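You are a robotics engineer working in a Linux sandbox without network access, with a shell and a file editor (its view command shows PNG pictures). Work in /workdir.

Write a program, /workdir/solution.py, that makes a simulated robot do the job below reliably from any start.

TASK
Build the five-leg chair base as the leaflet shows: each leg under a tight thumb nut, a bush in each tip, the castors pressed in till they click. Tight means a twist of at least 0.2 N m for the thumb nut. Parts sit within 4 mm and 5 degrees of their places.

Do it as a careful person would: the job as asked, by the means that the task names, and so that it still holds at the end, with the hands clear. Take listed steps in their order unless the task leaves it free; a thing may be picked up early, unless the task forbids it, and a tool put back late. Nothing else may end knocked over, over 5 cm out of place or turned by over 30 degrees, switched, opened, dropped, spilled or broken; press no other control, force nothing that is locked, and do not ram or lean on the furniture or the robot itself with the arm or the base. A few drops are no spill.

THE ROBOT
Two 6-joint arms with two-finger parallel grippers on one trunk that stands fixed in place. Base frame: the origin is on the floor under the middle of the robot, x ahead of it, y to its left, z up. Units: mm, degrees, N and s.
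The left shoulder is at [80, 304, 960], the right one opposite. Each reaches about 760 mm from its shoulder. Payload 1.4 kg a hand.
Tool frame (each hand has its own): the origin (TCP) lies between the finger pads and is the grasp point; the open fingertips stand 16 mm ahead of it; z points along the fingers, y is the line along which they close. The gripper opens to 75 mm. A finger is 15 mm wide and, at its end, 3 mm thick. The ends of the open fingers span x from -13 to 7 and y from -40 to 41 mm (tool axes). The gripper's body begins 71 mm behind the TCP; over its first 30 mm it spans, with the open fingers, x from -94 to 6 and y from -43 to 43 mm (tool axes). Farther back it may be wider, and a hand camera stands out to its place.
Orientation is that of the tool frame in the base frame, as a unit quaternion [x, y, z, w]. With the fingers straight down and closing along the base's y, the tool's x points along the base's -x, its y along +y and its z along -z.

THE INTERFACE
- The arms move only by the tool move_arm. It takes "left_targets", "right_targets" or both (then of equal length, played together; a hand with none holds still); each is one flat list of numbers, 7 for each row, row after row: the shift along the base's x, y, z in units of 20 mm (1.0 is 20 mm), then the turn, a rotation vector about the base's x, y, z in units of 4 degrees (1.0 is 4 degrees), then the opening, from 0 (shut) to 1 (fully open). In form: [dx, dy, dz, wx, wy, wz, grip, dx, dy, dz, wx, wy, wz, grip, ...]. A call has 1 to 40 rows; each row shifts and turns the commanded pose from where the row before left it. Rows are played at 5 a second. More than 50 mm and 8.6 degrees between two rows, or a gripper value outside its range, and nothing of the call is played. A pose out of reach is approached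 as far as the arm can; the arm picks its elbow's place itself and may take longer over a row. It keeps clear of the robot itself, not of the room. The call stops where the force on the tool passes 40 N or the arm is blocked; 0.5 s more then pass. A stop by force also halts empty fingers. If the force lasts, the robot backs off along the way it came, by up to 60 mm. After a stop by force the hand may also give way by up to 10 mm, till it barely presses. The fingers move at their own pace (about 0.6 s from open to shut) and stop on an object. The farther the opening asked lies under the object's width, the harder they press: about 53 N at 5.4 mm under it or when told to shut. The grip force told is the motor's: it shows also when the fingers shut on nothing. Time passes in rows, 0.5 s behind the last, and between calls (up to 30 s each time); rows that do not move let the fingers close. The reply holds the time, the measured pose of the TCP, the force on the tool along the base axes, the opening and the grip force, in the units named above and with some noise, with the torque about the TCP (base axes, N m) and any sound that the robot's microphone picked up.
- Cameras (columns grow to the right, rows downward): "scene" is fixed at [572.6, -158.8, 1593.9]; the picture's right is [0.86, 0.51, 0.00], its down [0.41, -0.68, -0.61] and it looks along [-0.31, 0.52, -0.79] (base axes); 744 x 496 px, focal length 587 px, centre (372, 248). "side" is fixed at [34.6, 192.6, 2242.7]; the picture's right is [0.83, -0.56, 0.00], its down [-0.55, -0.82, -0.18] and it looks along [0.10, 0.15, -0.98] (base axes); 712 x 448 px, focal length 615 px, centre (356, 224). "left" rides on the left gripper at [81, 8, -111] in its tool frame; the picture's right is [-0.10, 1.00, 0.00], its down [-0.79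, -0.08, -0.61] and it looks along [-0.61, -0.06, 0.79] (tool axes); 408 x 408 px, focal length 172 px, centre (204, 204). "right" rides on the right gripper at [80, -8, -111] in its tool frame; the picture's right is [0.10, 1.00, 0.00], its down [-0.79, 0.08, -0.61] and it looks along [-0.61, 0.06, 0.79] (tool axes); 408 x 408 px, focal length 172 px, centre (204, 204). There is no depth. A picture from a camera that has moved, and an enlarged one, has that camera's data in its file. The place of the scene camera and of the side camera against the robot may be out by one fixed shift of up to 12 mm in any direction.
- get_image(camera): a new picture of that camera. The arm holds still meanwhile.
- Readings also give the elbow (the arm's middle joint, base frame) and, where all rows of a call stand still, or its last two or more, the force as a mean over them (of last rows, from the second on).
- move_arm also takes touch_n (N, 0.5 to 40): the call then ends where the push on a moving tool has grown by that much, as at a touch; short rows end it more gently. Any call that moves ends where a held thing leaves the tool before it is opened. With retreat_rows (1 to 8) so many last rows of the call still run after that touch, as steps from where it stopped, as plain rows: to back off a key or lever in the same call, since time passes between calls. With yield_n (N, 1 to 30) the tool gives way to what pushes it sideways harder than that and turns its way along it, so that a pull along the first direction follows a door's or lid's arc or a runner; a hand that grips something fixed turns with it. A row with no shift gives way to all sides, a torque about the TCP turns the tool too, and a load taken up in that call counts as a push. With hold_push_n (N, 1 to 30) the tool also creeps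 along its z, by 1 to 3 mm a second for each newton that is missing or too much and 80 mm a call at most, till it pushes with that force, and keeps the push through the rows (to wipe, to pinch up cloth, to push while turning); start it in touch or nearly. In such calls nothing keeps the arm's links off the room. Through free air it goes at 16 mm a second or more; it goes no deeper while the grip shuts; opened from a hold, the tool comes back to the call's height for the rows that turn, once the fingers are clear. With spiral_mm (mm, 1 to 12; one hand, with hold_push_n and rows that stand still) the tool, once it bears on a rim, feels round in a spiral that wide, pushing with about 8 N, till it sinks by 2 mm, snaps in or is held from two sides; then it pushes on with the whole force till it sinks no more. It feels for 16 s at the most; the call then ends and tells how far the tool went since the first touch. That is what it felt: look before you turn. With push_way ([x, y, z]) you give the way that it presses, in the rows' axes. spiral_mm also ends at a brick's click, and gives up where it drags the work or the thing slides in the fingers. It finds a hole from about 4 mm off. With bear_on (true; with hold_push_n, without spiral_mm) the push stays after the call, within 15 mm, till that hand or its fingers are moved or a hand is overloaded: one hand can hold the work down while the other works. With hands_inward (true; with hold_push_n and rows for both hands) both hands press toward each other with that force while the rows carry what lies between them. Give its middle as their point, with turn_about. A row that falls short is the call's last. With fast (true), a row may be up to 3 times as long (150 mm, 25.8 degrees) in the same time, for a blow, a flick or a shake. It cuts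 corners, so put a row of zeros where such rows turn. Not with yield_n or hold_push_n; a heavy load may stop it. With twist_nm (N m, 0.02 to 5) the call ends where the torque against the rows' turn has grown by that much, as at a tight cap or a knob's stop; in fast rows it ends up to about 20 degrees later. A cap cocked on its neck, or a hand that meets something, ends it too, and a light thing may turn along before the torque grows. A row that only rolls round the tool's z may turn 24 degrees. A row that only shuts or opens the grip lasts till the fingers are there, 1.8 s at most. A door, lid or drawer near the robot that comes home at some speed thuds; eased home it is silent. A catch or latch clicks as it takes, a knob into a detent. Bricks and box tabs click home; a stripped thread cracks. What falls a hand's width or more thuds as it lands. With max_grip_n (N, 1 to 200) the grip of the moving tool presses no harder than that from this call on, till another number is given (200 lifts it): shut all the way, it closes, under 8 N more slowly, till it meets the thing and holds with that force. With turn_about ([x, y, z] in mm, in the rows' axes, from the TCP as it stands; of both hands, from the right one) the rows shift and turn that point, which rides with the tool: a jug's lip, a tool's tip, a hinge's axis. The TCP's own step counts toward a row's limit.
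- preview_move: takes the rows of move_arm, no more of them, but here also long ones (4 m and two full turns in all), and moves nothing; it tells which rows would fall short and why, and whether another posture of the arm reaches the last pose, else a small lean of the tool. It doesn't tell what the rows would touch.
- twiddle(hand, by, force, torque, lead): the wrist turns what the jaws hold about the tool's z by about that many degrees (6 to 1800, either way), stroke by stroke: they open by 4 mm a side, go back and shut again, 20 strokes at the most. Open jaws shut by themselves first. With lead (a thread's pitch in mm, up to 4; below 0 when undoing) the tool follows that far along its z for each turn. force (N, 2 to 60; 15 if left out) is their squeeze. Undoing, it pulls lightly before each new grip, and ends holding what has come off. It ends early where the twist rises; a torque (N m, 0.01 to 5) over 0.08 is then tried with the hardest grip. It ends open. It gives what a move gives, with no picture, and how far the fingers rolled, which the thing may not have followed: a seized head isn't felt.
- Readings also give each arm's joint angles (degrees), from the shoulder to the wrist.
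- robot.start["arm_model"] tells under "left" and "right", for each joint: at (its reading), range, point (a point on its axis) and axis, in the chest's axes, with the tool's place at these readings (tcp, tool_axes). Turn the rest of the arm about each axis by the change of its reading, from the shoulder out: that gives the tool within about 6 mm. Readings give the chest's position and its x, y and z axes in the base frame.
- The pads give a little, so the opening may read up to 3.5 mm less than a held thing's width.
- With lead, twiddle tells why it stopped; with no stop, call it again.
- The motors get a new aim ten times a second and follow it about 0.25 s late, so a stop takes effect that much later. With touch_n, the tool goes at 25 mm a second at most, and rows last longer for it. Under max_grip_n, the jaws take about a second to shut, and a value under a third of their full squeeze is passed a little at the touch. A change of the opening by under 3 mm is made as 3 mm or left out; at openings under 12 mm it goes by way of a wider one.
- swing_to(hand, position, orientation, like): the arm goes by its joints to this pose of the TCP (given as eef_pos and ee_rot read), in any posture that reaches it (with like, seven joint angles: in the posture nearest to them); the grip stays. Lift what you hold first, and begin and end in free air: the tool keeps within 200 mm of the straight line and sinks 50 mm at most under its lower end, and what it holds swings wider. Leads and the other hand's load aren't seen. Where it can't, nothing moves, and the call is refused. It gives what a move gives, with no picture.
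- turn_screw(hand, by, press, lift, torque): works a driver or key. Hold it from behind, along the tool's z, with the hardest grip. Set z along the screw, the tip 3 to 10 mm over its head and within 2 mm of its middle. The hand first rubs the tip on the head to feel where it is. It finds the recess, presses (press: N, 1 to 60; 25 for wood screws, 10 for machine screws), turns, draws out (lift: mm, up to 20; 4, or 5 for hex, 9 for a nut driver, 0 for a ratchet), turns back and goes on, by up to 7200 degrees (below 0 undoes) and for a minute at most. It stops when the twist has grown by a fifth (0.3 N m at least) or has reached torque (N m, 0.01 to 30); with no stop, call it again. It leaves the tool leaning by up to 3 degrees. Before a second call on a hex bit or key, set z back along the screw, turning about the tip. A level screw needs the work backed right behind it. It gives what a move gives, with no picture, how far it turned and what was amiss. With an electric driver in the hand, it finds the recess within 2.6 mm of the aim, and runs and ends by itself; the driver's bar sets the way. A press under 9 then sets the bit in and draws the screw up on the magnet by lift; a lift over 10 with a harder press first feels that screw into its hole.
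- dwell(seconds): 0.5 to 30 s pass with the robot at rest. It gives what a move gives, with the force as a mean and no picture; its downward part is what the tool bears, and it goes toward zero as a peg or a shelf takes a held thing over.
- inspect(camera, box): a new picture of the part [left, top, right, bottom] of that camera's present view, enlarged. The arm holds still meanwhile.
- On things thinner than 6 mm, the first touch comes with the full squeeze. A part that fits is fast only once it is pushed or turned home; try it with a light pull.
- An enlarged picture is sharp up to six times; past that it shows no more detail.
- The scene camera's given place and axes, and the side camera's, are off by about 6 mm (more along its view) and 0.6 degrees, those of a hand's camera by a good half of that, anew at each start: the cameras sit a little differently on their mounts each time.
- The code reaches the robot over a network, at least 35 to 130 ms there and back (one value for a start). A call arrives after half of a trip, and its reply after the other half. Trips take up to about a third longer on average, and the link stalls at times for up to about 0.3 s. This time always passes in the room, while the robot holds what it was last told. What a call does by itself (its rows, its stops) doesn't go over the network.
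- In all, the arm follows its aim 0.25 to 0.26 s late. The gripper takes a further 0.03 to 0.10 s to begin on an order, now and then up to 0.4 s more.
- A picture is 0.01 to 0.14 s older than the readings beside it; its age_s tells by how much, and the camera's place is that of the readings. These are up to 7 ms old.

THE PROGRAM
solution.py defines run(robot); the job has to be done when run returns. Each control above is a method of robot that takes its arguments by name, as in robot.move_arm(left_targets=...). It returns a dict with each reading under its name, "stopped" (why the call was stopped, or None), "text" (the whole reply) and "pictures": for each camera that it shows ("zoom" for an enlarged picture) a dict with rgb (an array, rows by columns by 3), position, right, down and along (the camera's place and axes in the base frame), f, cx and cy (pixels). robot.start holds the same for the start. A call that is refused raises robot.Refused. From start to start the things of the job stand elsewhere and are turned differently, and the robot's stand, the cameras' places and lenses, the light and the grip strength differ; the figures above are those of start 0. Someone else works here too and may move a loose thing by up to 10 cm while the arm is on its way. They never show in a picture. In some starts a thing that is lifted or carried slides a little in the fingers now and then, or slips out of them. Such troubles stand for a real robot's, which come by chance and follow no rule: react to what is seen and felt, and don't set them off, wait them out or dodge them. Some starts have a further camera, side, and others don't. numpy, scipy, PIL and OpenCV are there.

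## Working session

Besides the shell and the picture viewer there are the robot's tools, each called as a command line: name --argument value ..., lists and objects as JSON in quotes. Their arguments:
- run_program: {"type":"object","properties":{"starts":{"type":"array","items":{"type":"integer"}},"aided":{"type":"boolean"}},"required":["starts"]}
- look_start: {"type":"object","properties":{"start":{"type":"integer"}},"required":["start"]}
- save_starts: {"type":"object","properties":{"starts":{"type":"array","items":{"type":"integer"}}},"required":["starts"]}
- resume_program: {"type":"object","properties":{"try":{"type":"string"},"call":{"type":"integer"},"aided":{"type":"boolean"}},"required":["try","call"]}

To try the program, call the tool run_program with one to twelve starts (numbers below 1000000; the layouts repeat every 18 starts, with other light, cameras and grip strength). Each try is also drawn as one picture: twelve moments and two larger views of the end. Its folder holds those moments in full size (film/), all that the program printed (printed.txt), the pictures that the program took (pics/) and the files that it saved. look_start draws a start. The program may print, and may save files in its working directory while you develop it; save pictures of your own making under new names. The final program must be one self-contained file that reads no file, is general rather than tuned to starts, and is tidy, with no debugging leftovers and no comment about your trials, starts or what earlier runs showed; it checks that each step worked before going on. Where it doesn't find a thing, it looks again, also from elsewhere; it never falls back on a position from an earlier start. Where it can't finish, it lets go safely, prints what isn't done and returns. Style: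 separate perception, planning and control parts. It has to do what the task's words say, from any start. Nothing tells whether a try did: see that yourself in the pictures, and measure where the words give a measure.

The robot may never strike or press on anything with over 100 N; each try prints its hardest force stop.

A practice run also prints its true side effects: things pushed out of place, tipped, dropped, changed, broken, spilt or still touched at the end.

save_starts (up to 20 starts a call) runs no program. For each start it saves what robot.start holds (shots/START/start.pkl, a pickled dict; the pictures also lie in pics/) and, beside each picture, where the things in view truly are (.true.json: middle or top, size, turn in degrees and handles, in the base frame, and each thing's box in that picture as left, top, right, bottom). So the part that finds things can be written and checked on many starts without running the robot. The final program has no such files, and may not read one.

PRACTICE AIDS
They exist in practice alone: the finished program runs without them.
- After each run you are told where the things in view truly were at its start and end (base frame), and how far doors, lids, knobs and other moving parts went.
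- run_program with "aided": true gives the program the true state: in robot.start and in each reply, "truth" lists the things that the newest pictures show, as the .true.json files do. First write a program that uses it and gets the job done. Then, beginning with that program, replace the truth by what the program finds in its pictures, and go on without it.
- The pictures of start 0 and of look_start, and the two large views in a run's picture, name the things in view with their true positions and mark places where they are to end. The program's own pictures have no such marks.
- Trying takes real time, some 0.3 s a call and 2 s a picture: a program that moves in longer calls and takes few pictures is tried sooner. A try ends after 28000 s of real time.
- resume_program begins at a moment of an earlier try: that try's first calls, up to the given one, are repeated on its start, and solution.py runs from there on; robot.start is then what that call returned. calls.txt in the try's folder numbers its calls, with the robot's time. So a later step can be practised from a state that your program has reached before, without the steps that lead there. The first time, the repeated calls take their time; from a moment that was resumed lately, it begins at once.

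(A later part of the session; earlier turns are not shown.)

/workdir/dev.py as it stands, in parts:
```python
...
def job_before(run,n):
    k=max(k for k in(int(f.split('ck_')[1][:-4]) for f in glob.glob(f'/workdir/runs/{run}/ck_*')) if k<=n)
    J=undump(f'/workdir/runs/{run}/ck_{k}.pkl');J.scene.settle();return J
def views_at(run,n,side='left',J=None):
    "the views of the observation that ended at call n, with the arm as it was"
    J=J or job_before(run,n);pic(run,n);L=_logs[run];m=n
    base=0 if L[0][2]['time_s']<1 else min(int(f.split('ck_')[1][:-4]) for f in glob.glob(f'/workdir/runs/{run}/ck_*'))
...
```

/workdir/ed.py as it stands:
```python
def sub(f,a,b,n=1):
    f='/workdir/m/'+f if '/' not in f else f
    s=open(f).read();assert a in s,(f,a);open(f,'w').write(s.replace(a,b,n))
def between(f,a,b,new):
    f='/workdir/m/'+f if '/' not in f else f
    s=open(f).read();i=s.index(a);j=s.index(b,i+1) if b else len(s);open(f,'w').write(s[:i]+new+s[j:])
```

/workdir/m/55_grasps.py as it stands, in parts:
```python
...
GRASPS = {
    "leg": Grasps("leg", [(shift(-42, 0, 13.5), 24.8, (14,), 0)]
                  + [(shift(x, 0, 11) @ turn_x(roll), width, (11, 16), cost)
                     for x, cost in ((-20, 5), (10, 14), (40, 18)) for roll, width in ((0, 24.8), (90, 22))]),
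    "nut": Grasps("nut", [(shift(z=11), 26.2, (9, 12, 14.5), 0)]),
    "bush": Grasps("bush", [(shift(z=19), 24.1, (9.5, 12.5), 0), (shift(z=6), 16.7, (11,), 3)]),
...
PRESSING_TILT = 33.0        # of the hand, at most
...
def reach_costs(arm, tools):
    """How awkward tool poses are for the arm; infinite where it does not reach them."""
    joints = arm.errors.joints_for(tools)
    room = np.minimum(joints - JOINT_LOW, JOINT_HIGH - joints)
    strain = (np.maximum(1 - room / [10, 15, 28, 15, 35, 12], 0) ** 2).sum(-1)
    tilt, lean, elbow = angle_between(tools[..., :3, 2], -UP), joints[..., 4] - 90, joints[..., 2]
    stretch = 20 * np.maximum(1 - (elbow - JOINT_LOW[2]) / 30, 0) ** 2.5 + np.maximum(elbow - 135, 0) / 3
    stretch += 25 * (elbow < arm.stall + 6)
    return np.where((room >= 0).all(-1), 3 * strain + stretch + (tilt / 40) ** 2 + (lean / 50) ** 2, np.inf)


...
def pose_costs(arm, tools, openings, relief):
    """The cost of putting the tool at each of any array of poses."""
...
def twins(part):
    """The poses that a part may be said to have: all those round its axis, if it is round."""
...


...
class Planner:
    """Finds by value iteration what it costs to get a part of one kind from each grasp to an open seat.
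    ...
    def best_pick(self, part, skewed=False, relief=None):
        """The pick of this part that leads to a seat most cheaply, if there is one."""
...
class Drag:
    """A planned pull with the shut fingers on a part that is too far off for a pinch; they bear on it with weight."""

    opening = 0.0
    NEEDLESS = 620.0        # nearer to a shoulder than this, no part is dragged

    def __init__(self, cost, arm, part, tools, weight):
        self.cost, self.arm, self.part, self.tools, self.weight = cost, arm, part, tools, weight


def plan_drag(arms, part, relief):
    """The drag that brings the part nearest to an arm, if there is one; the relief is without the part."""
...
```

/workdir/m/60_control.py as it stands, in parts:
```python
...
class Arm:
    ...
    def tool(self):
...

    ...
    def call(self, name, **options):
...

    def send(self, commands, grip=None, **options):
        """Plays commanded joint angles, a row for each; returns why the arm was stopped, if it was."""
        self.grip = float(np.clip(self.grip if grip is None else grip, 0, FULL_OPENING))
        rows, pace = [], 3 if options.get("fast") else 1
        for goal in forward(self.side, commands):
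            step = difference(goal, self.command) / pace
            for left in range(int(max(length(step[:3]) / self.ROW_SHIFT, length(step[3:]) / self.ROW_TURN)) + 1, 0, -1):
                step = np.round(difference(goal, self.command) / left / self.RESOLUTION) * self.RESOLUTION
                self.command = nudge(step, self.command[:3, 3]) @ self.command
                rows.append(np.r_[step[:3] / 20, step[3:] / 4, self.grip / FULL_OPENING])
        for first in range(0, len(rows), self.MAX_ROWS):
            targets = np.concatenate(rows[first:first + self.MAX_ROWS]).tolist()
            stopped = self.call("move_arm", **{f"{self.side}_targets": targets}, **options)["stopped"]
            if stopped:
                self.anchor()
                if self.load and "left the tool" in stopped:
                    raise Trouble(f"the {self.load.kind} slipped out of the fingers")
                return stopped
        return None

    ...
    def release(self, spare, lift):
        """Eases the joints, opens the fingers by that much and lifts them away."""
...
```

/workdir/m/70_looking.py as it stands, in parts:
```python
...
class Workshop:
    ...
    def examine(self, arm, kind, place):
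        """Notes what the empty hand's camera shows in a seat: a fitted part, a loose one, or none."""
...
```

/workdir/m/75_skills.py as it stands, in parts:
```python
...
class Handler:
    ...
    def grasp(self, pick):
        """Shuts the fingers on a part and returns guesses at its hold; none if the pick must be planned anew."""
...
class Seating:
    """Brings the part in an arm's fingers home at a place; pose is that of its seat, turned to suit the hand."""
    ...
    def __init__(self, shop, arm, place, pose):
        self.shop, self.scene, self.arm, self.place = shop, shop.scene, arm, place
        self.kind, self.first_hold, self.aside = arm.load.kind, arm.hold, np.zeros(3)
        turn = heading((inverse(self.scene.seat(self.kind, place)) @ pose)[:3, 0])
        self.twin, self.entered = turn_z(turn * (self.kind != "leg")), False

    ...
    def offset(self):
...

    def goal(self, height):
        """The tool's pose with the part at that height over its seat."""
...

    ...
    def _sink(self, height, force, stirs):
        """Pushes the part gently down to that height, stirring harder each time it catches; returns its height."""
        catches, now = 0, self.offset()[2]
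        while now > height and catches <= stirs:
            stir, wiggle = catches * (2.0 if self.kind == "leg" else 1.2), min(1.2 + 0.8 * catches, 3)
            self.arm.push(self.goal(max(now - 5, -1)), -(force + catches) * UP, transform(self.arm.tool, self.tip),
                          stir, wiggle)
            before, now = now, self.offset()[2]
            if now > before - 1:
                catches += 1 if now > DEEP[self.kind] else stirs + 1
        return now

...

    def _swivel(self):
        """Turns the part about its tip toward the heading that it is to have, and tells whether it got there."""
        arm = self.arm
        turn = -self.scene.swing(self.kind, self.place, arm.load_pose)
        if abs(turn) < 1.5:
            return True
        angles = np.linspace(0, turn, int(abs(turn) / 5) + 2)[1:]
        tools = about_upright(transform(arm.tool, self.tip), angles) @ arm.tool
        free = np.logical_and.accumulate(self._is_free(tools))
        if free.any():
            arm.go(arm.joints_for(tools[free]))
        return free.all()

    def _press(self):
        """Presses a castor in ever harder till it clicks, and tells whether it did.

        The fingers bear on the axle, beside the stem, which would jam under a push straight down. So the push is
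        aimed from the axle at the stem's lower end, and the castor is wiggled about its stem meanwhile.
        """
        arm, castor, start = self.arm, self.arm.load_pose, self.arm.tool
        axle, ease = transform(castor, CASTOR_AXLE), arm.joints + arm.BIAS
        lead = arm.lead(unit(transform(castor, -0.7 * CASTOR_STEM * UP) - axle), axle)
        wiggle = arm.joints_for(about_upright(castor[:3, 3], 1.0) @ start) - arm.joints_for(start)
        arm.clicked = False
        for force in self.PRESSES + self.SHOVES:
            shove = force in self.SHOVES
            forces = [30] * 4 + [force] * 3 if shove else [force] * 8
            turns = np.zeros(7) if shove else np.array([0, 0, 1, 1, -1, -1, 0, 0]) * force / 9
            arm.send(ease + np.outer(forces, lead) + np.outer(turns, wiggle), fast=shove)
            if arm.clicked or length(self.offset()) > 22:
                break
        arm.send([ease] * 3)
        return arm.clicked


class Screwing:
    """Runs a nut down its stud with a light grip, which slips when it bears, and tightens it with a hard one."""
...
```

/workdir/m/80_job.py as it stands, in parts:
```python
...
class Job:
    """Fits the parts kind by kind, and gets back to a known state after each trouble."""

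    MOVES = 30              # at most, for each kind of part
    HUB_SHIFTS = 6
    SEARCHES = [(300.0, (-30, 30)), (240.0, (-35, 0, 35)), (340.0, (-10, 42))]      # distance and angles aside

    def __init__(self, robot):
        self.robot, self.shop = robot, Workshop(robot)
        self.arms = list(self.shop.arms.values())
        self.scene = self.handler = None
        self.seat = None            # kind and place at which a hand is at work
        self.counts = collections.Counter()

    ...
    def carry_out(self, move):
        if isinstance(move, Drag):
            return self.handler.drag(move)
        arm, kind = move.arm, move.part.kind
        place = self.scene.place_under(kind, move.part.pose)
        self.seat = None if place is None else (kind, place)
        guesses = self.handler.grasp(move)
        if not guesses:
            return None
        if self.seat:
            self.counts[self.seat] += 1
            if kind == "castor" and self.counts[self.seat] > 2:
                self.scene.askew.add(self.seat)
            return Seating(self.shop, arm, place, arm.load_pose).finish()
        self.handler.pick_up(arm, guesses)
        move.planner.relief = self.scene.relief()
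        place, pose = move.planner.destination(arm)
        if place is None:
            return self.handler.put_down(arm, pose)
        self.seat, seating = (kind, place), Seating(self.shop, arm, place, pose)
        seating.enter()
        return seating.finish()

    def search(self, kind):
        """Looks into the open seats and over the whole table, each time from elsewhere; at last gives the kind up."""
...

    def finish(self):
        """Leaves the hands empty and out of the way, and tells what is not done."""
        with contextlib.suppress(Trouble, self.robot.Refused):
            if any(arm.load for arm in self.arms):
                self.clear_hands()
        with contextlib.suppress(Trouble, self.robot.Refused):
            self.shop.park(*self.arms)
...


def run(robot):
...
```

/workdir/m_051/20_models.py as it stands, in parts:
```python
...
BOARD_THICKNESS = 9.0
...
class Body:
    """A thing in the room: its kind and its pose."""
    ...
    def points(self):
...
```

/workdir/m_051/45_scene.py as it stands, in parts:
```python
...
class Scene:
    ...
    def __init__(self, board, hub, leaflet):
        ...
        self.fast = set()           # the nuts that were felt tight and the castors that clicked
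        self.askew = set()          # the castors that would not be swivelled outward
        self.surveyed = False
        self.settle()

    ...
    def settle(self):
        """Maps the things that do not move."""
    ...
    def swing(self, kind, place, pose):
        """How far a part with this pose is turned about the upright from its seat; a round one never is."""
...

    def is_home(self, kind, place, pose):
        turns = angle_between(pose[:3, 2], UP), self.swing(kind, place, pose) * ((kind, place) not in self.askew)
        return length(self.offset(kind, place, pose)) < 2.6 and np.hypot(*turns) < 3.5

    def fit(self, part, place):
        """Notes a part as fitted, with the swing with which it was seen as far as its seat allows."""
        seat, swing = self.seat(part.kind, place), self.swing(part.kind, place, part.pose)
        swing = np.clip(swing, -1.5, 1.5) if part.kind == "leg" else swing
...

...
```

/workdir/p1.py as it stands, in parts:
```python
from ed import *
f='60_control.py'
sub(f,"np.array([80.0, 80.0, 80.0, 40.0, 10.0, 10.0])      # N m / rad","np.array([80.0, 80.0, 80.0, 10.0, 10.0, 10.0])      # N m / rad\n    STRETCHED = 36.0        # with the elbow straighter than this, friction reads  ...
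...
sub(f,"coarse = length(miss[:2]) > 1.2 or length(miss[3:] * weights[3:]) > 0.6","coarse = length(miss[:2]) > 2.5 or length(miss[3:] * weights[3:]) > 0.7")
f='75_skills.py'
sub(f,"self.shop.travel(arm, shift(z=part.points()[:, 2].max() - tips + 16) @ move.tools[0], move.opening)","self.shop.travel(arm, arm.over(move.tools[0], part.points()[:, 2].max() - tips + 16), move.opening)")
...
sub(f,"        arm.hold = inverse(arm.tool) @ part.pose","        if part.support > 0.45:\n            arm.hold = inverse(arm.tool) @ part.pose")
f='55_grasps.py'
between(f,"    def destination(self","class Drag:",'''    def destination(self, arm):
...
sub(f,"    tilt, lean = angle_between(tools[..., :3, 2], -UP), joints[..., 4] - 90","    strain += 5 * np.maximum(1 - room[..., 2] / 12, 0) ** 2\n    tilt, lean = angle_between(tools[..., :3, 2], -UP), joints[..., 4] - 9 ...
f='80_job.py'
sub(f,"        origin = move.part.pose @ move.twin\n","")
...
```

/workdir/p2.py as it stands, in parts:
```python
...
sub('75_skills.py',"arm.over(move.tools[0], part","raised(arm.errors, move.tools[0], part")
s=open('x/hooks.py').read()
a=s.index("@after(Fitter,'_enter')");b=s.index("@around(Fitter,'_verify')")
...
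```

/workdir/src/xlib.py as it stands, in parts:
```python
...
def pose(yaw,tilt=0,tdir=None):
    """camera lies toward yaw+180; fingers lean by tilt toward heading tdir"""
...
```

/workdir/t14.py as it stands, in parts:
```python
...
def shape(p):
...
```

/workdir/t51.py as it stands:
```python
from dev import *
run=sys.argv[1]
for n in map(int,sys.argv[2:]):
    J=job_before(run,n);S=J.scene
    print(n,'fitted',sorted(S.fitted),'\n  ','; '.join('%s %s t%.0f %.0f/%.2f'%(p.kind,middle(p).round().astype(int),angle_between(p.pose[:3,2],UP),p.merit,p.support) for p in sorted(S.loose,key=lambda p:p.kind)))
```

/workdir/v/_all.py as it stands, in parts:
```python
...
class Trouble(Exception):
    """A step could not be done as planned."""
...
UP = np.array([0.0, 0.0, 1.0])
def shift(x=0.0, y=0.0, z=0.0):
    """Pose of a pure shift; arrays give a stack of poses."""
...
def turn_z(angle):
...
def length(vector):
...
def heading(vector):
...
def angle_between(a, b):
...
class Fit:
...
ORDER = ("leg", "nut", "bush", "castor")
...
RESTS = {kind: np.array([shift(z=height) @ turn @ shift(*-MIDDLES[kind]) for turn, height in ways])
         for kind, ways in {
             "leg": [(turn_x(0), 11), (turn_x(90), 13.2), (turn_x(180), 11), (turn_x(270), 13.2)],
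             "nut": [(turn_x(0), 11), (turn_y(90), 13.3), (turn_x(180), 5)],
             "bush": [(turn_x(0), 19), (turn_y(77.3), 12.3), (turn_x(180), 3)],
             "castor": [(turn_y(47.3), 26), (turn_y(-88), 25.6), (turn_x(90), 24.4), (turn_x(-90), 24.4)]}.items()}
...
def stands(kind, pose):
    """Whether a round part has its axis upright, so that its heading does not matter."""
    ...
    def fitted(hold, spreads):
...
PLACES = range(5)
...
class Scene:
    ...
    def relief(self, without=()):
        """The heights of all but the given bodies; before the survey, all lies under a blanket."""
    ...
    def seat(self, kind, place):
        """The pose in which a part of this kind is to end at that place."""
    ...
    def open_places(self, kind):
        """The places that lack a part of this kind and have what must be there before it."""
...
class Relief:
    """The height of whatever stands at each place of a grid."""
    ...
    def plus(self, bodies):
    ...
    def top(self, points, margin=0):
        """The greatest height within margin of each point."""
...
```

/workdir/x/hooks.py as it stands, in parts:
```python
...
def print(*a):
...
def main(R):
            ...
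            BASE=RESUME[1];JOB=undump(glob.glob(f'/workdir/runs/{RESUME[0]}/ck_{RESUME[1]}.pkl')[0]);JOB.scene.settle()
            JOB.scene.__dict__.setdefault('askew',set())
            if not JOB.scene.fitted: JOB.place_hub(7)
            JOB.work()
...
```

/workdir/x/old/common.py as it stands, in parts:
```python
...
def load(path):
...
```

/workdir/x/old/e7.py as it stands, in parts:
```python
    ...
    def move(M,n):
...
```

```bash
cd /workdir; python - <<'EOF'
import pickle,glob,re
for d in sorted(glob.glob('runs/04[4-9]*')+glob.glob('runs/05*')):
    try: L=pickle.load(open(d+'/log.pkl','rb'))
    except Exception: continue
    for n,(name,k,r) in enumerate(L):
        t=r.get('text','')
        m=re.search(r'(left|right) hand out of reach.*?\(row \d+: (.*?)\)',t)
        if m: print(d[5:],n,m.group(1),m.group(2)[:90],[round(x) for x in r[m.group(1)+'_joint angles']],'grip%.0f'%r[m.group(1)+'_finger_force'],(r['stopped'] or '')[:30])
EOF
```

```text
044_start60 1248 right the arm is stretched; short by 6.0 mm and 0.0 degrees [16, 84, 0, 19, 30, 80, -31] grip57 
044_start60 1473 left the arm would meet the robot's body; short by 22.0 mm and 5.0 degrees [8, -11, 0, 148, 24, 91, 6] grip57 
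044_start60 1474 left the arm would meet the robot's body; short by 27.0 mm and 5.0 degrees [8, -11, 0, 148, 24, 91, 6] grip57 
044_start60 1475 left the arm would meet the robot's body; short by 26.0 mm and 5.0 degrees [8, -11, 0, 148, 24, 91, 6] grip57 
044_start60 1476 left the arm would meet the robot's body; short by 24.0 mm and 5.0 degrees [8, -11, 0, 148, 24, 91, 6] grip57 
044_start60 1477 left the arm would meet the robot's body; short by 34.0 mm and 7.0 degrees [8, -11, 0, 148, 24, 91, 6] grip57 
044_start60 1478 left the arm would meet the robot's body; short by 34.0 mm and 7.0 degrees [8, -11, 0, 148, 24, 91, 6] grip56 
044_start68 1484 left the arm would meet the robot's body; short by 11.0 mm and 2.0 degrees [24, -11, 0, 147, 22, 97, 17] grip60 
044_start68 1485 left the arm would meet the robot's body; short by 26.0 mm and 6.0 degrees [24, -11, 0, 147, 22, 97, 17] grip60 
044_start68 1486 left the arm would meet the robot's body; short by 26.0 mm and 6.0 degrees [24, -11, 0, 147, 22, 97, 17] grip60 
044_start68 1487 left the arm would meet the robot's body; short by 40.0 mm and 9.0 degrees [24, -11, 0, 147, 22, 97, 17] grip60 
044_start68 1488 left the arm would meet the robot's body; short by 33.0 mm and 7.0 degrees [24, -11, 0, 147, 21, 97, 17] grip60 
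051_start86 1456 left joint 4 at its end (1 is at the shoulder [-3, 52, 0, 62, 47, 97, 15] grip60 stopped in row 8 (left hand): 
051_start86 1458 left joint 4 at its end (1 is at the shoulder [-4, 53, 0, 58, 50, 97, 15] grip59 stopped in row 8 (left hand): 
051_start86 1612 left the arm would meet the robot's body; short by 71.0 mm and 18.0 degrees [2, 22, 0, 114, 12, 110, 26] grip60 stopped in row 8 (left hand): 
051_start86 1614 left the arm would meet the robot's body; short by 46.0 mm and 12.0 degrees [1, 23, 0, 112, 15, 109, 26] grip60 stopped in row 8 (left hand): 
051_start86 1616 left the arm would meet the robot's body; short by 19.0 mm and 5.0 degrees [0, 26, 0, 106, 22, 107, 26] grip60 stopped in row 8 (left hand): 
051_start86 1668 left joint 4 at its end (1 is at the shoulder [-5, 42, 0, 79, 50, 94, 22] grip60 stopped in row 9 (left hand): 
051_start86 1715 left the arm would meet the robot's body; short by 55.0 mm and 14.0 degrees [0, 22, 0, 112, 12, 110, 26] grip50 stopped in row 8 (left hand): 
051_start86 1717 left the arm would meet the robot's body; short by 30.0 mm and 8.0 degrees [0, 23, 0, 110, 15, 108, 26] grip49 stopped in row 8 (left hand): 
051_start86 1719 left the arm would meet the robot's body; short by 4.0 mm and 1.0 degrees [-1, 26, 0, 104, 23, 107, 26] grip50 stopped in row 8 (left hand): 
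051_start89 1192 right the arm would meet the robot's body; short by 7.0 mm and 1.0 degrees [73, 53, 0, 58, 53, 104, 43] grip49 
051_start89 1193 right the arm would meet the robot's body; short by 31.0 mm and 4.0 degrees [73, 53, 0, 58, 53, 104, 43] grip50 
051_start89 1194 right the arm would meet the robot's body; short by 31.0 mm and 4.0 degrees [73, 53, 0, 58, 53, 104, 43] grip49 
051_start89 1195 right the arm would meet the robot's body; short by 30.0 mm and 4.0 degrees [73, 53, 0, 58, 53, 104, 43] grip50 
051_start89 1196 right the arm would meet the robot's body; short by 36.0 mm and 4.0 degrees [73, 53, 0, 58, 52, 103, 43] grip49 
051_start89 1197 right the arm would meet the robot's body; short by 32.0 mm and 4.0 degrees [73, 52, 0, 59, 52, 104, 44] grip47 
051_start89 1198 right the arm can't take that pose from this posture; short by 9.0 mm and 1.0 degrees [73, 68, 0, 22, 76, 101, 48] grip46 
051_start89 1199 right the arm can't take that pose from this posture; short by 42.0 mm and 3.0 degrees [73, 69, 0, 20, 77, 102, 48] grip46 
051_start89 1202 right the arm can't take that pose from this posture; short by 11.0 mm and 2.0 degrees [77, 67, 0, 20, 75, 104, 50] grip0 
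```

```bash
cd /workdir; cat > e4.py <<'EOF'
from ed import *
sub('60_control.py','''            stopped = self.call("move_arm", **{f"{self.side}_targets": targets}, **options)["stopped"]
            if stopped:''','''            reply = self.call("move_arm", **{f"{self.side}_targets": targets}, **options)
            if stopped := reply["stopped"] or "out of reach" in reply["text"] and "sent out of its reach":''')
sub('55_grasps.py','''    stretch += 25 * (elbow < arm.stall + 6)
''','''    stretch += 25 * (elbow < arm.stall + 6) + np.maximum(joints[..., 0] - 60, 0)     # the latter across the trunk
''')
sub('75_skills.py','''self.twin, self.entered = turn_z(turn * (self.kind != "leg")), False''','''self.twin, self.entered, arm.clicked = turn_z(turn * (self.kind != "leg")), False, False''')
sub('75_skills.py','''self.goal(max(now - 5, -1))''','''self.goal(max(now - 5, height - 1.5))''')
sub('75_skills.py','''        while now > height and catches <= stirs:''','''        while now > height and catches <= stirs and not self.arm.clicked:''')
between('75_skills.py','    def finish(self):','    def _swivel(self):','''    def finish(self, anyhow=False):
        """Brings home a part that has found its way in, lets go and checks it; it is never lifted out again."""
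        arm, kind, key = self.arm, self.kind, (self.kind, self.place)
        arm.load, self.aside, whole = None, np.clip(self.offset(), -3, 3) * [1, 1, 0], True
        if kind == "nut":
            Screwing(self.scene, arm, self.place).run(np.clip(self.offset()[2], 0, 9))
            self.scene.fast.add(key)
        elif kind == "castor":
            whole = self._set_castor(anyhow)
        else:
            self._swivel()
            self._sink(0.5, 3, 3)
        arm.release(12, 50 if kind == "castor" else 30)
        if not self.shop.examine(arm, kind, self.place) or (whole and key not in self.scene.fitted):
            raise Trouble(f"the {kind} does not sit at its place")

    def _set_castor(self, anyhow):
        """Swivels the wheels outward, which they will not do after the click, and presses if the grasp suits that.

        Tells whether the castor ought to be home now.
        """
        arm = self.arm
        try:
            self._sink(7, 3, 3)
            outward = arm.clicked or self._swivel()
            steep = angle_between(arm.tool[:3, 2], -UP) < PRESSING_TILT + 3
            if not (anyhow or outward and (steep or not self.entered)):
                return arm.clicked
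            self._sink(0.5, 3, 3)
            if not arm.clicked:
                self._press()
            return True
        finally:
            if arm.clicked:
                self.scene.fast.add((self.kind, self.place))

''')
sub('75_skills.py','''"""Presses a castor in ever harder till it clicks, and tells whether it did.''','''"""Presses a castor in ever harder till it clicks, or till the work gives way.''')
sub('75_skills.py','''        arm.clicked = False
        for force''','''        for force''')
sub('75_skills.py','''            if arm.clicked or length(self.offset()) > 22:
                break
        arm.send([ease] * 3)
        return arm.clicked
''','''            if arm.clicked or length(self.offset() * [1.6, 1.6, 1]) > 22:
                break
        arm.send([ease] * 3)
''')
sub('45_scene.py','''        self.askew = set()          # the castors that would not be swivelled outward
''','')
between('45_scene.py','    def is_home(','    def fit(','''    def is_home(self, kind, place, pose):
        """Whether a part with this pose is at its place; a castor that has clicked is, however its wheels trail."""
        clicked = kind == "castor" and (kind, place) in self.fast
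        turn = np.hypot(angle_between(pose[:3, 2], UP), 0 if clicked else self.swing(kind, place, pose))
        return length(self.offset(kind, place, pose)) < 2.6 + clicked and turn < 3.5 + clicked

''')
sub('80_job.py','''        self.seat = None if place is None else (kind, place)
        guesses = self.handler.grasp(move)
        if not guesses:
            return None
        if self.seat:
            self.counts[self.seat] += 1
            if kind == "castor" and self.counts[self.seat] > 2:
                self.scene.askew.add(self.seat)
            return Seating(self.shop, arm, place, arm.load_pose).finish()
''','''        self.seat = None if place is None else (kind, place)
        if self.seat and kind == "castor" and self.counts[self.seat] == self.RETAKES:
            print("not done: a castor is in and has been pressed, but it was not heard to click")
            self.scene.loose.remove(move.part)
            self.scene.fast.add(self.seat)
            return self.scene.fit(move.part, place)
        guesses = self.handler.grasp(move)
        if not guesses:
            return None
        if self.seat:
            self.counts[self.seat] += 1
            return Seating(self.shop, arm, place, arm.load_pose).finish(anyhow=self.counts[self.seat] > 2)
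''')
sub('80_job.py','''    HUB_SHIFTS = 6
''','''    RETAKES = 5             # of a castor in its seat
    HUB_SHIFTS = 6
''')
sub('x/hooks.py',"            JOB.scene.__dict__.setdefault('askew',set())\n","")
sub('dev.py',"J.scene.settle();return J","""J.scene.settle()
    for a in J.arms: a.__dict__.setdefault('mishaps',[]);a.__dict__.setdefault('stall',0.);a.__dict__.setdefault('venture',None)
    J.scene.__dict__.setdefault('shunned',[])
    return J""")
EOF
python e4.py; grep -n askew m/*.py | grep -v 55_; python t51.py 051_start80 801 1159; grep -nE "MOVE|PRINT|survey" runs/051_start80/out.txt | sed -n 12,50p | cut -c1-160
```

```text
801 fitted [('leg', 0), ('leg', 1), ('leg', 2), ('leg', 3), ('leg', 4), ('nut', 0), ('nut', 1), ('nut', 3), ('nut', 4)] 
   bush [ 308 -100  768] t0 82/0.81; bush [ 369 -105  768] t0 94/0.83; bush [686 -59 768] t0 93/0.84; bush [ 728 -167  752] t77 84/0.84; bush [ 479 -129  768] t0 40/0.80; castor [ 267 -139  769] t44 129/0.78; castor [ 466 -160  786] t52 104/0.74; castor [ 420 -197  804] t0 135/0.85; castor [ 574 -201  804] t2 132/0.86; castor [ 650 -201  805] t2 127/0.81; nut [ 613 -134  754] t180 86/0.87
1159 fitted [('bush', 0), ('bush', 1), ('bush', 3), ('leg', 0), ('leg', 1), ('leg', 2), ('leg', 3), ('leg', 4), ('nut', 0), ('nut', 1), ('nut', 3), ('nut', 4)] 
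   bush [ 728 -168  752] t77 71/0.84; bush [ 479 -128  768] t0 42/0.78; castor [ 574 -201  804] t3 133/0.87; castor [ 650 -201  804] t3 134/0.87; castor [ 468 -160  785] t53 104/0.83; castor [ 422 -192  804] t5 113/0.86; castor [ 266 -138  769] t43 142/0.82; nut [ 613 -134  754] t180 76/0.85
52:PRINT #269 trouble: the leg does not sit at its place
54:survey #290 1 missing [0, 0, 1, 0] weak []
55:survey #300 1 missing [0, 0, 0, 0] weak ['bush [418 177 787] t77 31/0.60']
57:MOVE Pick leg [474 525 760] t0 138/0.91 c5 l t10 J5+9 J6+54 el54 op43
59:PRINT #303 trouble: the leg is not where it was
60:survey #318 1 missing [0, 0, 0, 0] weak ['bush [418 177 787] t77 31/0.60']
62:MOVE Pick leg [527 526 760] t0 151/0.91 c11 l t0 J5+1 J6-116 el43 op43
76:MOVE Pick leg [408 408 760] t0 148/0.94 c14 l t30 J5-13 J6-25 el140 op36
92:MOVE Pick leg [619 549 760] t0 145/0.90 c20 l t50 J5+45 J6+54 el53 op43
102:MOVE Pick leg [401 468 761] t1 145/0.86 c4 l t1 J5+1 J6+94 el105 op43
106:MOVE Pick leg [400 476 758] t0 145/0.95 c4 l t0 J5+0 J6+93 el105 op43
120:MOVE Pick nut [427 -59 760] t0 86/0.83 c0 l t0 J5+0 J6-87 el55 op44
133:MOVE Pick nut [296 -58 760] t0 81/0.81 c1 l t0 J5+0 J6+65 el88 op44
146:MOVE Pick nut [490 -61 760] t0 86/0.82 c12 r t0 J5-4 J6-100 el57 op44
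156:MOVE Pick nut [414 -48 760] t0 86/0.95 c0 l t0 J5-0 J6+83 el63 op44
169:MOVE Pick nut [ 557 -150  760] t0 86/0.90 c15 r t10 J5+6 J6-94 el41 op44
179:MOVE Pick nut [319 -35 759] t0 86/0.81 c0 l t0 J5-0 J6-64 el90 op44
192:MOVE Pick nut [ 656 -149  760] t0 65/0.75 c33 r t51 J5+36 J6+32 el45 op37
199:PRINT #785 trouble: the nut slipped out of the fingers
200:survey #801 1 missing [0, 0, 0, 0] weak []
202:MOVE NoneType
205:survey #879 8 missing [0, 0, 0, 0] weak ['castor [ 421 -193  803] t3 92/0.64']
207:MOVE NoneType
210:survey #979 8 missing [0, 0, 0, 0] weak []
212:MOVE NoneType
215:survey #1055 8 missing [0, 0, 0, 0] weak ['bush [686 -59 768] t0 75/0.67']
217:MOVE NoneType
219:MOVE Pick bush [ 308 -100  768] t0 92/0.85 c0 l t0 J5+0 J6+82 el76 op42
231:MOVE Pick bush [ 369 -104  768] t0 92/0.83 c0 l t0 J5+0 J6-79 el55 op42
243:MOVE Pick bush [686 -59 768] t0 75/0.67 c17 r t50 J5+3 J6+6 el44 op42
278:MOVE Pick bush [ 479 -128  768] t0 42/0.78 c18 r t0 J5-4 J6-34 el54 op42
280:PRINT #1162 trouble: the bush is not where it was
281:survey #1177 1 missing [0, 0, 0, 0] weak []
283:MOVE Pick bush [ 479 -129  768] t0 36/0.74 c27 l t53 J5-51 J6-84 el48 op42
293:MOVE Pick bush [403 -57 768] t0 93/0.91 c0 l t0 J5+0 J6+85 el65 op42
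305:MOVE Pick castor [ 422 -191  804] t6 143/0.86 c15 r t6 J5-2 J6-1 el75 op67
320:MOVE Pick castor [378   4 836] t0 186/0.96 c49 r t10 J5-13 J6-58 el67 op67
328:MOVE Pick castor [ 650 -201  804] t3 134/0.87 c19 r t47 J5+6 J6+10 el77 op67
338:MOVE Pick castor [450 -47 777] t47 185/0.95 c6 l t27 J5-26 J6+103 el74 op67Traceback (most recent call last):
  File "/workdir/e4.py", line 95, in <module>
    sub('dev.py',"J.scene.settle();return J","""J.scene.settle()
    ~~~^^^^^^^^^^^^^^^^^^^^^^^^^^^^^^^^^^^^^^^^^^^^^^^^^^^^^^^^^
        for a in J.arms: a.__dict__.setdefault('mishaps',[]);a.__dict__.setdefault('stall',0.);a.__dict__.setdefault('venture',None)
        ^^^^^^^^^^^^^^^^^^^^^^^^^^^^^^^^^^^^^^^^^^^^^^^^^^^^^^^^^^^^^^^^^^^^^^^^^^^^^^^^^^^^^^^^^^^^^^^^^^^^^^^^^^^^^^^^^^^^^^^^^^^^
        J.scene.__dict__.setdefault('shunned',[])
        ^^^^^^^^^^^^^^^^^^^^^^^^^^^^^^^^^^^^^^^^^
        return J""")
        ^^^^^^^^^^^^
  File "/workdir/ed.py", line 3, in sub
    s=open(f).read();assert a in s,(f,a);open(f,'w').write(s.replace(a,b,n))
      ~~~~^^^
FileNotFoundError: [Errno 2] No such file or directory: '/workdir/m/dev.py'
```

```bash
cd /workdir; python - <<'EOF'
from ed import *
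sub('./dev.py',"J.scene.settle();return J","""J.scene.settle()
    for a in J.arms: a.__dict__.setdefault('mishaps',[]);a.__dict__.setdefault('stall',0.);a.__dict__.setdefault('venture',None)
    J.scene.__dict__.setdefault('shunned',[])
    return J""")
EOF
cat > t52.py <<'EOF'
from dev import *
import time
J=job_before('051_start80',801);S=J.scene
nut=[p for p in S.loose if p.kind=='nut'][0]
print(nut.pose, S.level)
t=time.time()
pl=Planner(S,J.arms,'nut',S.open_places('nut'),True);print(time.time()-t)
G=GRASPS['nut'];print(len(G.poses))
tl=angle_between(G.poses[:,:3,2],-UP)
for arm in J.arms:
    h=pl.holding[arm];print(arm.side,'holding by tilt',[(int(a),round(float(h[np.round(tl)==a].min()))) if np.isfinite(h[np.round(tl)==a].min()) else (int(a),'inf') for a in np.unique(np.round(tl))])
    tools=twins(nut)[:,None]@G.poses
    for name,rel in(('all',pl.relief),('alone',S.relief(without=[p for p in S.loose if p is not nut]))):
        c=pose_costs(arm,tools,G.widths+11,rel).min(0)
        print('  pick',name,[(int(a),round(float(c[np.round(tl)==a].min()))) for a in np.unique(np.round(tl)) if np.isfinite(c[np.round(tl)==a].min())])
    c=reach_costs(arm,tools.reshape(-1,4,4)).reshape(tools.shape[:2]).min(0)
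    print('  reach',[(int(a),round(float(c[np.round(tl)==a].min()))) for a in np.unique(np.round(tl)) if np.isfinite(c[np.round(tl)==a].min())])
print(pl.best_pick(nut,True), plan_drag(J.arms,nut,S.relief(without=[nut])))
EOF
python t52.py; grep -n -B1 -A14 '"nut":' m/20_models.py | head -60; grep -n -A22 "^def finger_points" m/20_models.py
```

```text
[[   1.      0.      0.    612.87]
 [   0.     -1.     -0.   -133.68]
 [   0.      0.     -1.    764.82]
 [   0.      0.      0.      1.  ]] 748.8234787721445
3.6283376216888428
216
left holding by tilt [(0, 0), (10, 12), (20, 13), (30, 13), (40, 14), (50, 15), (60, 23), (70, 24), (80, 32), (90, 32), (100, 32), (110, 32), (120, 32), (130, 38), (140, 39), (150, 48), (160, 52), (170, 72), (180, 72)]
  pick all []
  pick alone []
  reach [(70, 10), (80, 7), (90, 5), (100, 4), (110, 3), (120, 2), (130, 5)]
right holding by tilt [(0, 12), (10, 12), (20, 13), (30, 14), (40, 14), (50, 15), (60, 23), (70, 24), (80, 32), (90, 35), (100, 35), (110, 35), (120, 37), (130, 38), (140, 40), (150, 50), (160, 53), (170, 72), (180, 72)]
  pick all []
  pick alone []
  reach [(90, 6), (100, 4), (110, 3), (120, 2), (130, 2), (140, 1), (150, 1), (160, 13)]
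None None
235-
236:SHAPES = {"board": board_shape(), "hub": hub_shape(), "leg": leg_shape(), "nut": nut_shape(),
237-          "bush": bush_shape(), "castor": castor_shape(), "wheels": wheels_shape(),
238-          "leaflet": leaflet_shape(), "mount": mount_shape(), "offside": offside_shape()}
239-
240-
241-class Body:
242-    """A thing in the room: its kind and its pose."""
243-
244-    def __init__(self, kind, pose, shape=None):
245-        self.kind, self.shape, self.pose = kind, shape or SHAPES[kind], np.array(pose)
246-        self.merit = self.support = 0.0         # how clearly it was seen
247-
248-    @property
249-    def position(self):
250-        return self.pose[:3, 3]
377:def finger_points(opening):
378-    """Points on the fingers' ends, close enough together to test for collisions (tool frame)."""
379-    levels = np.array([16, 10, 3, -4, -12, -20, -28])
380-    heels, thicknesses = (np.interp(-levels, -np.array(FINGER_PROFILE)[:, 0], np.array(FINGER_PROFILE)[:, k])
381-                          for k in (1, 2))
382-    return np.array([(x, side * (opening / 2 + y), z) for z, heel, thickness in zip(levels, heels, thicknesses)
383-                     for x in np.linspace(FINGER_FRONT, heel, int((FINGER_FRONT - heel) / 14) + 2)
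384-                     for y in (0, thickness) for side in (-1, 1)])
385-
386-
387-def hand_points(side, opening):
388-    """Points on the rest of the hand and round its camera (tool frame)."""
389-    fingers = [(x, way * (opening / 2 + y), z) for z, heel, thickness in FINGER_PROFILE[2:4]
390-               for x in np.linspace(FINGER_FRONT, heel, 4) for y in (0, thickness) for way in (-1, 1)]
391-    body = itertools.product((-94, -60, -27, 7), (-46, 0, 46), (-66, -100))
392-    wrist = itertools.product((-85, -3), (-40, 40), (-150, -200))
393-    ball = unit(np.array([way for way in itertools.product((-1, 0, 1), repeat=3) if any(way)], float))
394-    return np.r_[fingers, list(body), list(wrist), [80, -8 * MIRROR[side], -111] + 15 * ball, [[45, 0, -111]]]
395-
396-
397-def arm_hulls(links):
398-    """Boxes round the links and the hand (corner points in the base frame)."""
399-    boxes = [(1, (-50, 50), (-50, 50), (-50, 310)), (2, (-105, 45), (-50, 50), (-40, 290)),
```

```bash
cd /workdir; grep -n -A12 "^def nut_shape" m/20_models.py; grep -n -A10 "^def bush_shape" m/20_models.py;  grep -n -B1 -A3 "^FINGER_PROFILE" m/20_models.py; cat > t53.py <<'EOF'
from dev import *
import time
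J=job_before('051_start80',801);S=J.scene
S.loose=[]
S.fitted={k:v for k,v in S.fitted.items()}
kinds=sys.argv[1:] or ORDER
floor=Relief(S.level-BOARD_THICKNESS).plus([S.board])
full=dict(S.fitted)
print('board',S.board.position,heading(S.board.pose[:3,0]))
for kind in kinds:
    S.fitted={} if kind=='leg' else dict(full)
    for k in ORDER[1:ORDER.index(kind)]:
        for p in PLACES:
            if (k,p) not in S.fitted: S.fitted[k,p]=Body(k,S.seat(k,p))
    pl=Planner(S,J.arms,kind,S.open_places(kind),True)
    base=S.relief()
    for number,rest in enumerate(RESTS[kind]):
        print(kind,number)
        for y in (600,450,0,-60,-130,-200,-300):
            row=[]
            for x in range(300,800,40):
                out=''
                for yaw in ((0,) if stands(kind,rest) else (20,80,170,250)):
                    p=np.array([x,y,0.]);z=floor.top(p,10)
                    part=Body(kind,shift(x,y,z)@turn_z(yaw)@rest)
                    if base.top(part.points(),3).max()>z+1: out+='.';continue
                    m=pl.best_pick(part,False,base) or pl.best_pick(part,True,base)
                    out+='%x'%min(int(m.cost/10),12) if m else 'D' if plan_drag(J.arms,part,base) else 'X'
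                row.append(out)
            print('  y%5d '%y,' '.join(row))
EOF
time python t53.py nut bush
```

```text
158:def nut_shape():
159-    """A thumb nut, collar down; the origin is the middle of its foot."""
160-    shape = Shape()
161-    shape.rod(0, (NUT_COLLAR, NUT_HEIGHT), 13.2)
162-    shape.outline(0, (NUT_COLLAR, NUT_HEIGHT), 13.35, 4)
163-    shape.cylinder(0, (0, NUT_COLLAR), 8.5, 12, 2)
164-    shape.circles(0, [(NUT_HEIGHT, 12.4, 18), (15.4, 12.95, 18), (6.5, 13.37, 28),
165-                      (NUT_HEIGHT, 4.98, 10), (15.33, 4.37, 10), (0.6, 4.4, 14)])
166-    return shape
167-
168-
169-def bush_shape():
170-    """A bush, flange up; the origin is the middle of its foot."""
169:def bush_shape():
170-    """A bush, flange up; the origin is the middle of its foot."""
171-    shape = Shape()
172-    shape.rod(0, (BUSH_BODY, BUSH_HEIGHT), 12.03)
173-    shape.outline(0, (BUSH_BODY, BUSH_HEIGHT), 12.03, 2)
174-    shape.rod(0, (0, BUSH_BODY), 8.34)
175-    shape.outline(0, (1, BUSH_BODY), 8.34, 6)
176-    shape.circles(0, [(BUSH_HEIGHT, 11.64, 18), (21.53, 12.03, 18), (16.3, 12.03, 28), (0.9, 8.34, 22),
177-                      (BUSH_HEIGHT, 6.78, 12), (20.76, 5.54, 12), (0, 5.54, 16)])
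178-    return shape
179-
350-
351:FINGER_PROFILE = [(16, -8, 3), (-12, -30, 7.5), (-36, -58, 18), (-48, -100, 22), (-68, -100, 24)]
352-FINGER_FRONT = 5.6          # each row above: z, the heel's x and the thickness there
353-
354-
board [491.31 180.2  748.82] 0.05409872595137881
nut 0
  y  600  0 0 0 0 0 1 1 1 1 1 D D X
  y  450  0 0 0 0 0 0 0 1 1 1 1 3 D
  y    0  0 0 . 0 0 0 1 1 1 1 3 . .
  y  -60  0 0 0 0 0 1 1 1 1 1 2 . .
  y -130  0 0 0 . . 1 1 1 1 1 2 D D
  y -200  1 1 1 1 1 1 1 1 1 1 1 3 D
  y -300  1 1 1 1 1 1 1 1 1 1 1 1 D
nut 1
  y  600  3322 3322 3322 3322 3322 3322 3322 3422 3432 4433 6D3D DDDD XXXX
  y  450  2222 2222 2222 2222 3222 3222 3322 3322 3322 3323 3523 6D3D DDDD
  y    0  3232 3322 .... 3332 3222 3222 3222 3222 4423 4524 5D3D .... ....
  y  -60  2232 2222 2222 2222 3222 3222 3222 3322 3423 4523 5D34 .... ....
  y -130  2233 2222 2222 ..2. 3... 3223 3222 3424 3322 3423 4535 DDDD DDDD
  y -200  2132 2122 2121 2111 3121 3221 3221 3321 3321 3422 4534 5D44 DDDD
  y -300  2232 2232 2332 2322 3322 3322 3322 3322 3322 3422 4424 5D34 DDDD
nut 2
  y  600  5 5 5 5 5 5 6 X D D D D X
  y  450  5 5 5 5 5 5 5 5 6 X 4 D D
  y    0  5 5 . 5 5 5 5 8 D D D . .
  y  -60  5 5 5 5 5 5 5 6 X D 7 . .
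  y -130  5 4 5 . . 5 4 8 4 D D D D
  y -200  4 5 4 4 4 3 3 4 4 4 5 D D
  y -300  5 5 5 5 5 5 5 5 5 X D D D
bush 0
  y  600  0 0 0 0 0 0 0 0 1 1 2 D X
  y  450  0 0 0 0 0 0 0 0 0 1 1 3 D
  y    0  0 0 . 0 0 0 0 0 1 1 3 . .
  y  -60  0 0 0 0 0 0 0 0 1 1 2 . .
  y -130  0 0 0 . 0 0 0 0 0 1 1 3 D
  y -200  0 0 0 0 0 0 0 0 0 1 1 2 5
  y -300  0 0 0 0 0 0 0 0 0 0 1 1 3
bush 1
  y  600  1110 1110 1110 1110 1110 1110 2210 2210 2211 2311 DDDD DDDD XXXX
  y  450  1111 1111 1101 1100 1101 1101 1100 1100 2200 2202 2301 4D3D DDDD
  y    0  1010 121. .... 2211 1100 1110 1010 2200 2102 2201 4D2D .... ....
  y  -60  1011 1101 1101 1001 1001 1101 1201 1201 2201 2312 3413 .... ....
  y -130  11.1 1111 12.1 ..0. 1... .202 1000 .201 1200 2201 4321 DDDD DDDD
  y -200  1011 1011 1010 1000 1000 1100 1100 1100 2200 2301 2311 4D3D DDDD
  y -300  1111 1010 1110 1110 1110 1100 1100 2100 2201 2302 2301 3D2D DDDD
bush 2
  y  600  3 3 3 3 3 3 3 3 3 5 D D X
  y  450  3 3 3 3 3 3 3 3 3 3 5 D D
  y    0  3 3 . 3 3 3 3 3 3 4 D . .
  y  -60  3 3 3 3 3 3 3 3 3 5 D . .
  y -130  3 3 3 . 3 3 3 3 3 3 4 D D
  y -200  3 3 3 3 3 3 3 3 3 3 4 D D
  y -300  3 3 3 3 3 3 3 3 3 3 3 6 D
real	2m41.654s
user	2m41.207s
sys	0m0.349s
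```

```bash
cd /workdir; python - <<'EOF'
from ed import *
sub('55_grasps.py','''[(shift(z=11), 26.2, (9, 12, 14.5), 0)]''','''[(shift(z=11), 26.2, (9, 12, 14.5), 0), (shift(z=8), 26.2, (14.5,), 9)]''')
sub('55_grasps.py','NEEDLESS = 620.0','NEEDLESS = 550.0')
sub('./t53.py','from dev import *','from dev import *\ncv2.setNumThreads(1)')
EOF
(python t53.py nut castor leg > v/map.txt 2>&1 &) ; grep -nE "MOVE|PRINT|survey" runs/051_start78/out.txt | sed -n 1,42p | cut -c1-170; cat m/30_vision.py | sed -n 1,140p
```

```text
1:survey #115 8 missing [0, 0, 0, 0] weak ['nut [761 -45 746] t0 58/0.68']
6:MOVE Pick leg [352 583 755] t0 118/0.90 c3 l t0 J5-2 J6+36 el67 op43
20:MOVE Pick leg [416 583 755] t0 129/0.88 c4 l t10 J5+5 J6+44 el63 op43
32:MOVE Pick leg [480 584 755] t0 114/0.91 c6 l t20 J5+14 J6+50 el51 op43
39:PRINT #204 trouble: the leg slipped out of the fingers
42:survey #230 1 missing [1, 0, 0, 0] weak ['nut [761 -45 746] t0 58/0.68']
43:survey #240 1 missing [1, 0, -1, 0] weak ['nut [761 -45 746] t0 58/0.68']
45:MOVE Pick leg [543 584 755] t0 139/0.87 c11 l t20 J5+16 J6-117 el47 op43
56:PRINT #268 trouble: the leg does not sit at its place
59:survey #293 1 missing [1, 0, -1, 0] weak ['nut [761 -45 746] t0 58/0.68']
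60:survey #303 1 missing [0, 0, -1, 0] weak ['nut [761 -45 746] t0 58/0.68', 'leg [425 384 778] t96 40/0.61']
62:MOVE NoneType
69:survey #397 8 missing [2, 0, 0, 0] weak []
71:MOVE Pick leg [608 585 755] t0 117/0.92 c19 l t51 J5+35 J6+45 el51 op43
81:MOVE Pick leg [314 558 761] t1 117/1.00 c4 l t1 J5-1 J6-2 el75 op43
85:MOVE Pick leg [322 570 758] t3 117/0.98 c4 l t3 J5-1 J6-2 el66 op43
90:PRINT #428 trouble: the leg slipped out of the fingers
91:survey #444 1 missing [2, 0, 0, 0] weak []
92:survey #454 1 missing [2, 0, 0, 0] weak ['leg [332 570 746] t180 64/0.66']
94:MOVE NoneType
101:survey #572 8 missing [2, 0, 0, 0] weak []
103:MOVE Pick leg [325 572 755] t0 95/0.78 c7 l t20 J5-2 J6-2 el103 op43
141:PRINT #640 trouble: the leg does not find its way in
149:survey #677 1 missing [1, 0, 0, 0] weak []
150:survey #687 1 missing [1, -1, 0, 0] weak []
152:MOVE Pick leg [457 548 753] t1 126/0.86 c5 l t10 J5+0 J6+16 el50 op43
186:PRINT #747 trouble: the leg does not find its way in
191:PRINT #756 trouble: the hand met something on its way down
196:PRINT #765 trouble: the hand met something on its way down
201:PRINT #780 trouble: the hand met something on its way down
209:survey #822 1 missing [1, -1, 0, 0] weak []
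210:survey #832 1 missing [1, -1, 0, 0] weak []
212:MOVE Pick leg [389 589 754] t0 107/0.83 c5 l t10 J5-2 J6-1 el64 op43
246:PRINT #893 trouble: the leg does not find its way in
254:survey #930 1 missing [1, -1, 0, 0] weak []
255:survey #940 1 missing [1, -1, 0, 0] weak []
257:MOVE Pick leg [432 538 754] t0 107/1.00 c5 l t10 J5-0 J6+8 el64 op43
293:PRINT #1005 trouble: the leg does not find its way in
301:survey #1042 1 missing [1, -1, 0, 0] weak []
302:survey #1052 1 missing [1, -1, 0, 0] weak []
304:MOVE Pick leg [431 540 754] t0 107/1.00 c11 l t10 J5-0 J6+8 el74 op43
338:PRINT #1119 trouble: the leg does not find its way in

# =============================================================================
# Perception: fitting models to the edges in pictures
# =============================================================================

class Camera:
    """The pose of a camera (x right, y down, z ahead), shared by its pictures."""

    def __init__(self, pose):
        self.pose = np.array(pose)

    @property
    def position(self):
        return self.pose[:3, 3]


class Lens:
    """What a camera covers when its picture is not enlarged."""

    def __init__(self, picture):
        self.focal, self.centre = picture["f"], np.array([picture["cx"], picture["cy"]])
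        self.size = np.array(picture["rgb"].shape[1::-1])

    def box_round(self, point, radius):
        """The part of the picture that holds a ball round this point (camera frame), if any."""
        pixel = self.centre + self.focal * point[:2] / max(point[2], 1e-3)
        if (pixel < 0).any() or (pixel > self.size).any():
            return None
        share = np.clip(2 * radius * self.focal * length(point) / point[2] ** 2 / self.size.min(), 1 / 6, 1)
        corner = np.clip(pixel - share * self.size / 2, 0, (1 - share) * self.size)
        return np.r_[corner, corner + share * self.size].tolist()


def stated_camera_pose(picture):
    axes = np.array([picture["right"], picture["down"], picture["along"]], float).T
    return make_pose(picture["position"], Rotation.from_matrix(axes).as_matrix())


class View:
    """One picture, with its brightness and warmth (red over blue) on a log scale."""

    def __init__(self, picture, camera):
        self.camera, self.rgb = camera, picture["rgb"]
        self.focal, self.centre = picture["f"], np.array([picture["cx"], picture["cy"]])
        self.size = np.array(self.rgb.shape[1::-1])
        logs = np.log(self.rgb.astype(np.float32) + 20)
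        channels = np.dstack([logs.mean(2), 1.2 * (logs[..., 0] - logs[..., 2])])
        self.channels = cv2.GaussianBlur(channels, (0, 0), 0.7)
        self.hidden = np.zeros(self.rgb.shape[:2], np.uint8)

    def local(self, points):
        return (points - self.camera.position) @ self.camera.pose[:3, :3]

    def project(self, points):
        """Pixel places of points; those behind the camera land far outside."""
        local = self.local(points)
        return self.centre + self.focal * local[..., :2] / np.maximum(local[..., 2:], 1e-3)

    def on_level(self, pixels, height):
        """The points at that height which show at these pixels."""
        flat = (np.asarray(pixels, float) - self.centre) / self.focal
        rays = np.concatenate([flat, np.ones_like(flat[..., :1])], -1) @ self.camera.pose[:3, :3].T
        drop = np.minimum(rays[..., 2:], -1e-3)
        return self.camera.position + rays * (height - self.camera.position[2]) / drop

    def scale(self, point):
        """Pixels to a millimetre at that point."""
        return self.focal / max(self.local(point)[2], 20.0)

    def shows(self, pixels, border=0):
        inside = ((pixels >= border) & (pixels < self.size - border)).all(-1)
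        cells = np.where(inside[..., None], pixels, 0).astype(int)
        return inside & (self.hidden[cells[..., 1], cells[..., 0]] == 0)

    def sample(self, image, pixels):
        """Values of an image of this view's size at pixel places (rows of places)."""
        places = np.clip(pixels - 0.5, -1e4, 1e4).astype(np.float32)
        return cv2.remap(image, places[..., 0], places[..., 1], cv2.INTER_LINEAR,
                         borderMode=cv2.BORDER_REPLICATE)

    def cover(self, mask, corners, margin):
        """Marks in a mask the convex hull of these points, widened by margin (mm)."""
        corners = corners[self.local(corners)[:, 2] > 15]
        if len(corners) >= 3:
            hull = cv2.convexHull(np.clip(self.project(corners), -3e4, 3e4).astype(np.int32))
            cv2.fillConvexPoly(mask, hull, 1)
            cv2.polylines(mask, [hull], True, 1, int(np.clip(2 * margin * self.scale(corners.mean(0)), 1, 200)))

    def hide(self, corners, margin):
        self.cover(self.hidden, corners, margin)

    def without(self, body):
        """A copy of this view in which the body is hidden, so that its edges are not taken for another's."""
        view = copy.copy(self)
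        view.hidden = self.hidden.copy()
        for solid in body.solids():
            view.hide(solid_corners(solid), 0.9)
        return view

    def slopes(self):
        return [cv2.Sobel(self.channels, cv2.CV_32F, dx, 1 - dx, scale=0.125) for dx in (1, 0)]

    def responses(self, tolerance):
        """For eight directions, how surely an edge of that direction lies within tolerance (pixels)."""
        slopes = self.slopes()
        across = [length(slopes[0] * np.cos(a) + slopes[1] * np.sin(a)).astype(np.float32)
                  for a in np.radians(22.5 * np.arange(8))]
        disc = cv2.getStructuringElement(cv2.MORPH_ELLIPSE, (tolerance | 1, tolerance | 1))
        layers = []
        for k in range(8):
            strength = np.clip((across[k] - 1.6 * across[k - 4] - 0.01) / 0.035, 0, 1) * (self.hidden == 0)
            strength = cv2.GaussianBlur(cv2.dilate(strength, disc), (0, 0), 0.4 * tolerance)
            layers.append(strength - 0.7 * cv2.blur(strength, (8 * tolerance + 9,) * 2))
        return np.array(layers, np.float16)

    def agreement(self, points, tangents, tolerance):
        """How well edge points (any array of them) lie on edges; 0 where they do not show."""
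        pixels, _, normals = edge_normals(self, points, tangents)
        shown = self.shows(pixels)
        cells = np.where(shown[..., None], pixels, 0).astype(int)
        directions = np.round(heading(normals) / 22.5).astype(int) % 8
        return self.responses(tolerance)[directions, cells[..., 1], cells[..., 0]].astype(np.float32) * shown


def solid_corners(solid):
    pose, half, is_round = solid
    angles = np.radians(np.arange(15, 360, 30) if is_round else np.arange(45, 360, 90))
    ring = np.c_[np.cos(angles), np.sin(angles)] * (1.03 if is_round else np.sqrt(2))
    return transform(pose, np.array([(x, y, z) for x, y in ring for z in (-1, 1)]) * half)


def crossing(solid, starts, ways):
    """At which multiples of their ways rays enter and leave a solid (enter >= leave: they miss it)."""
    pose, half, is_round = solid
    starts, ways = (starts - pose[:3, 3]) @ pose[:3, :3], ways @ pose[:3, :3]
    ways[abs(ways) < 1e-9] = 1e-9
    ends = np.stack([(-half - starts) / ways, (half - starts) / ways])
    enter, leave = ends.min(0).max(1), ends.max(0).min(1)
    if is_round:
```

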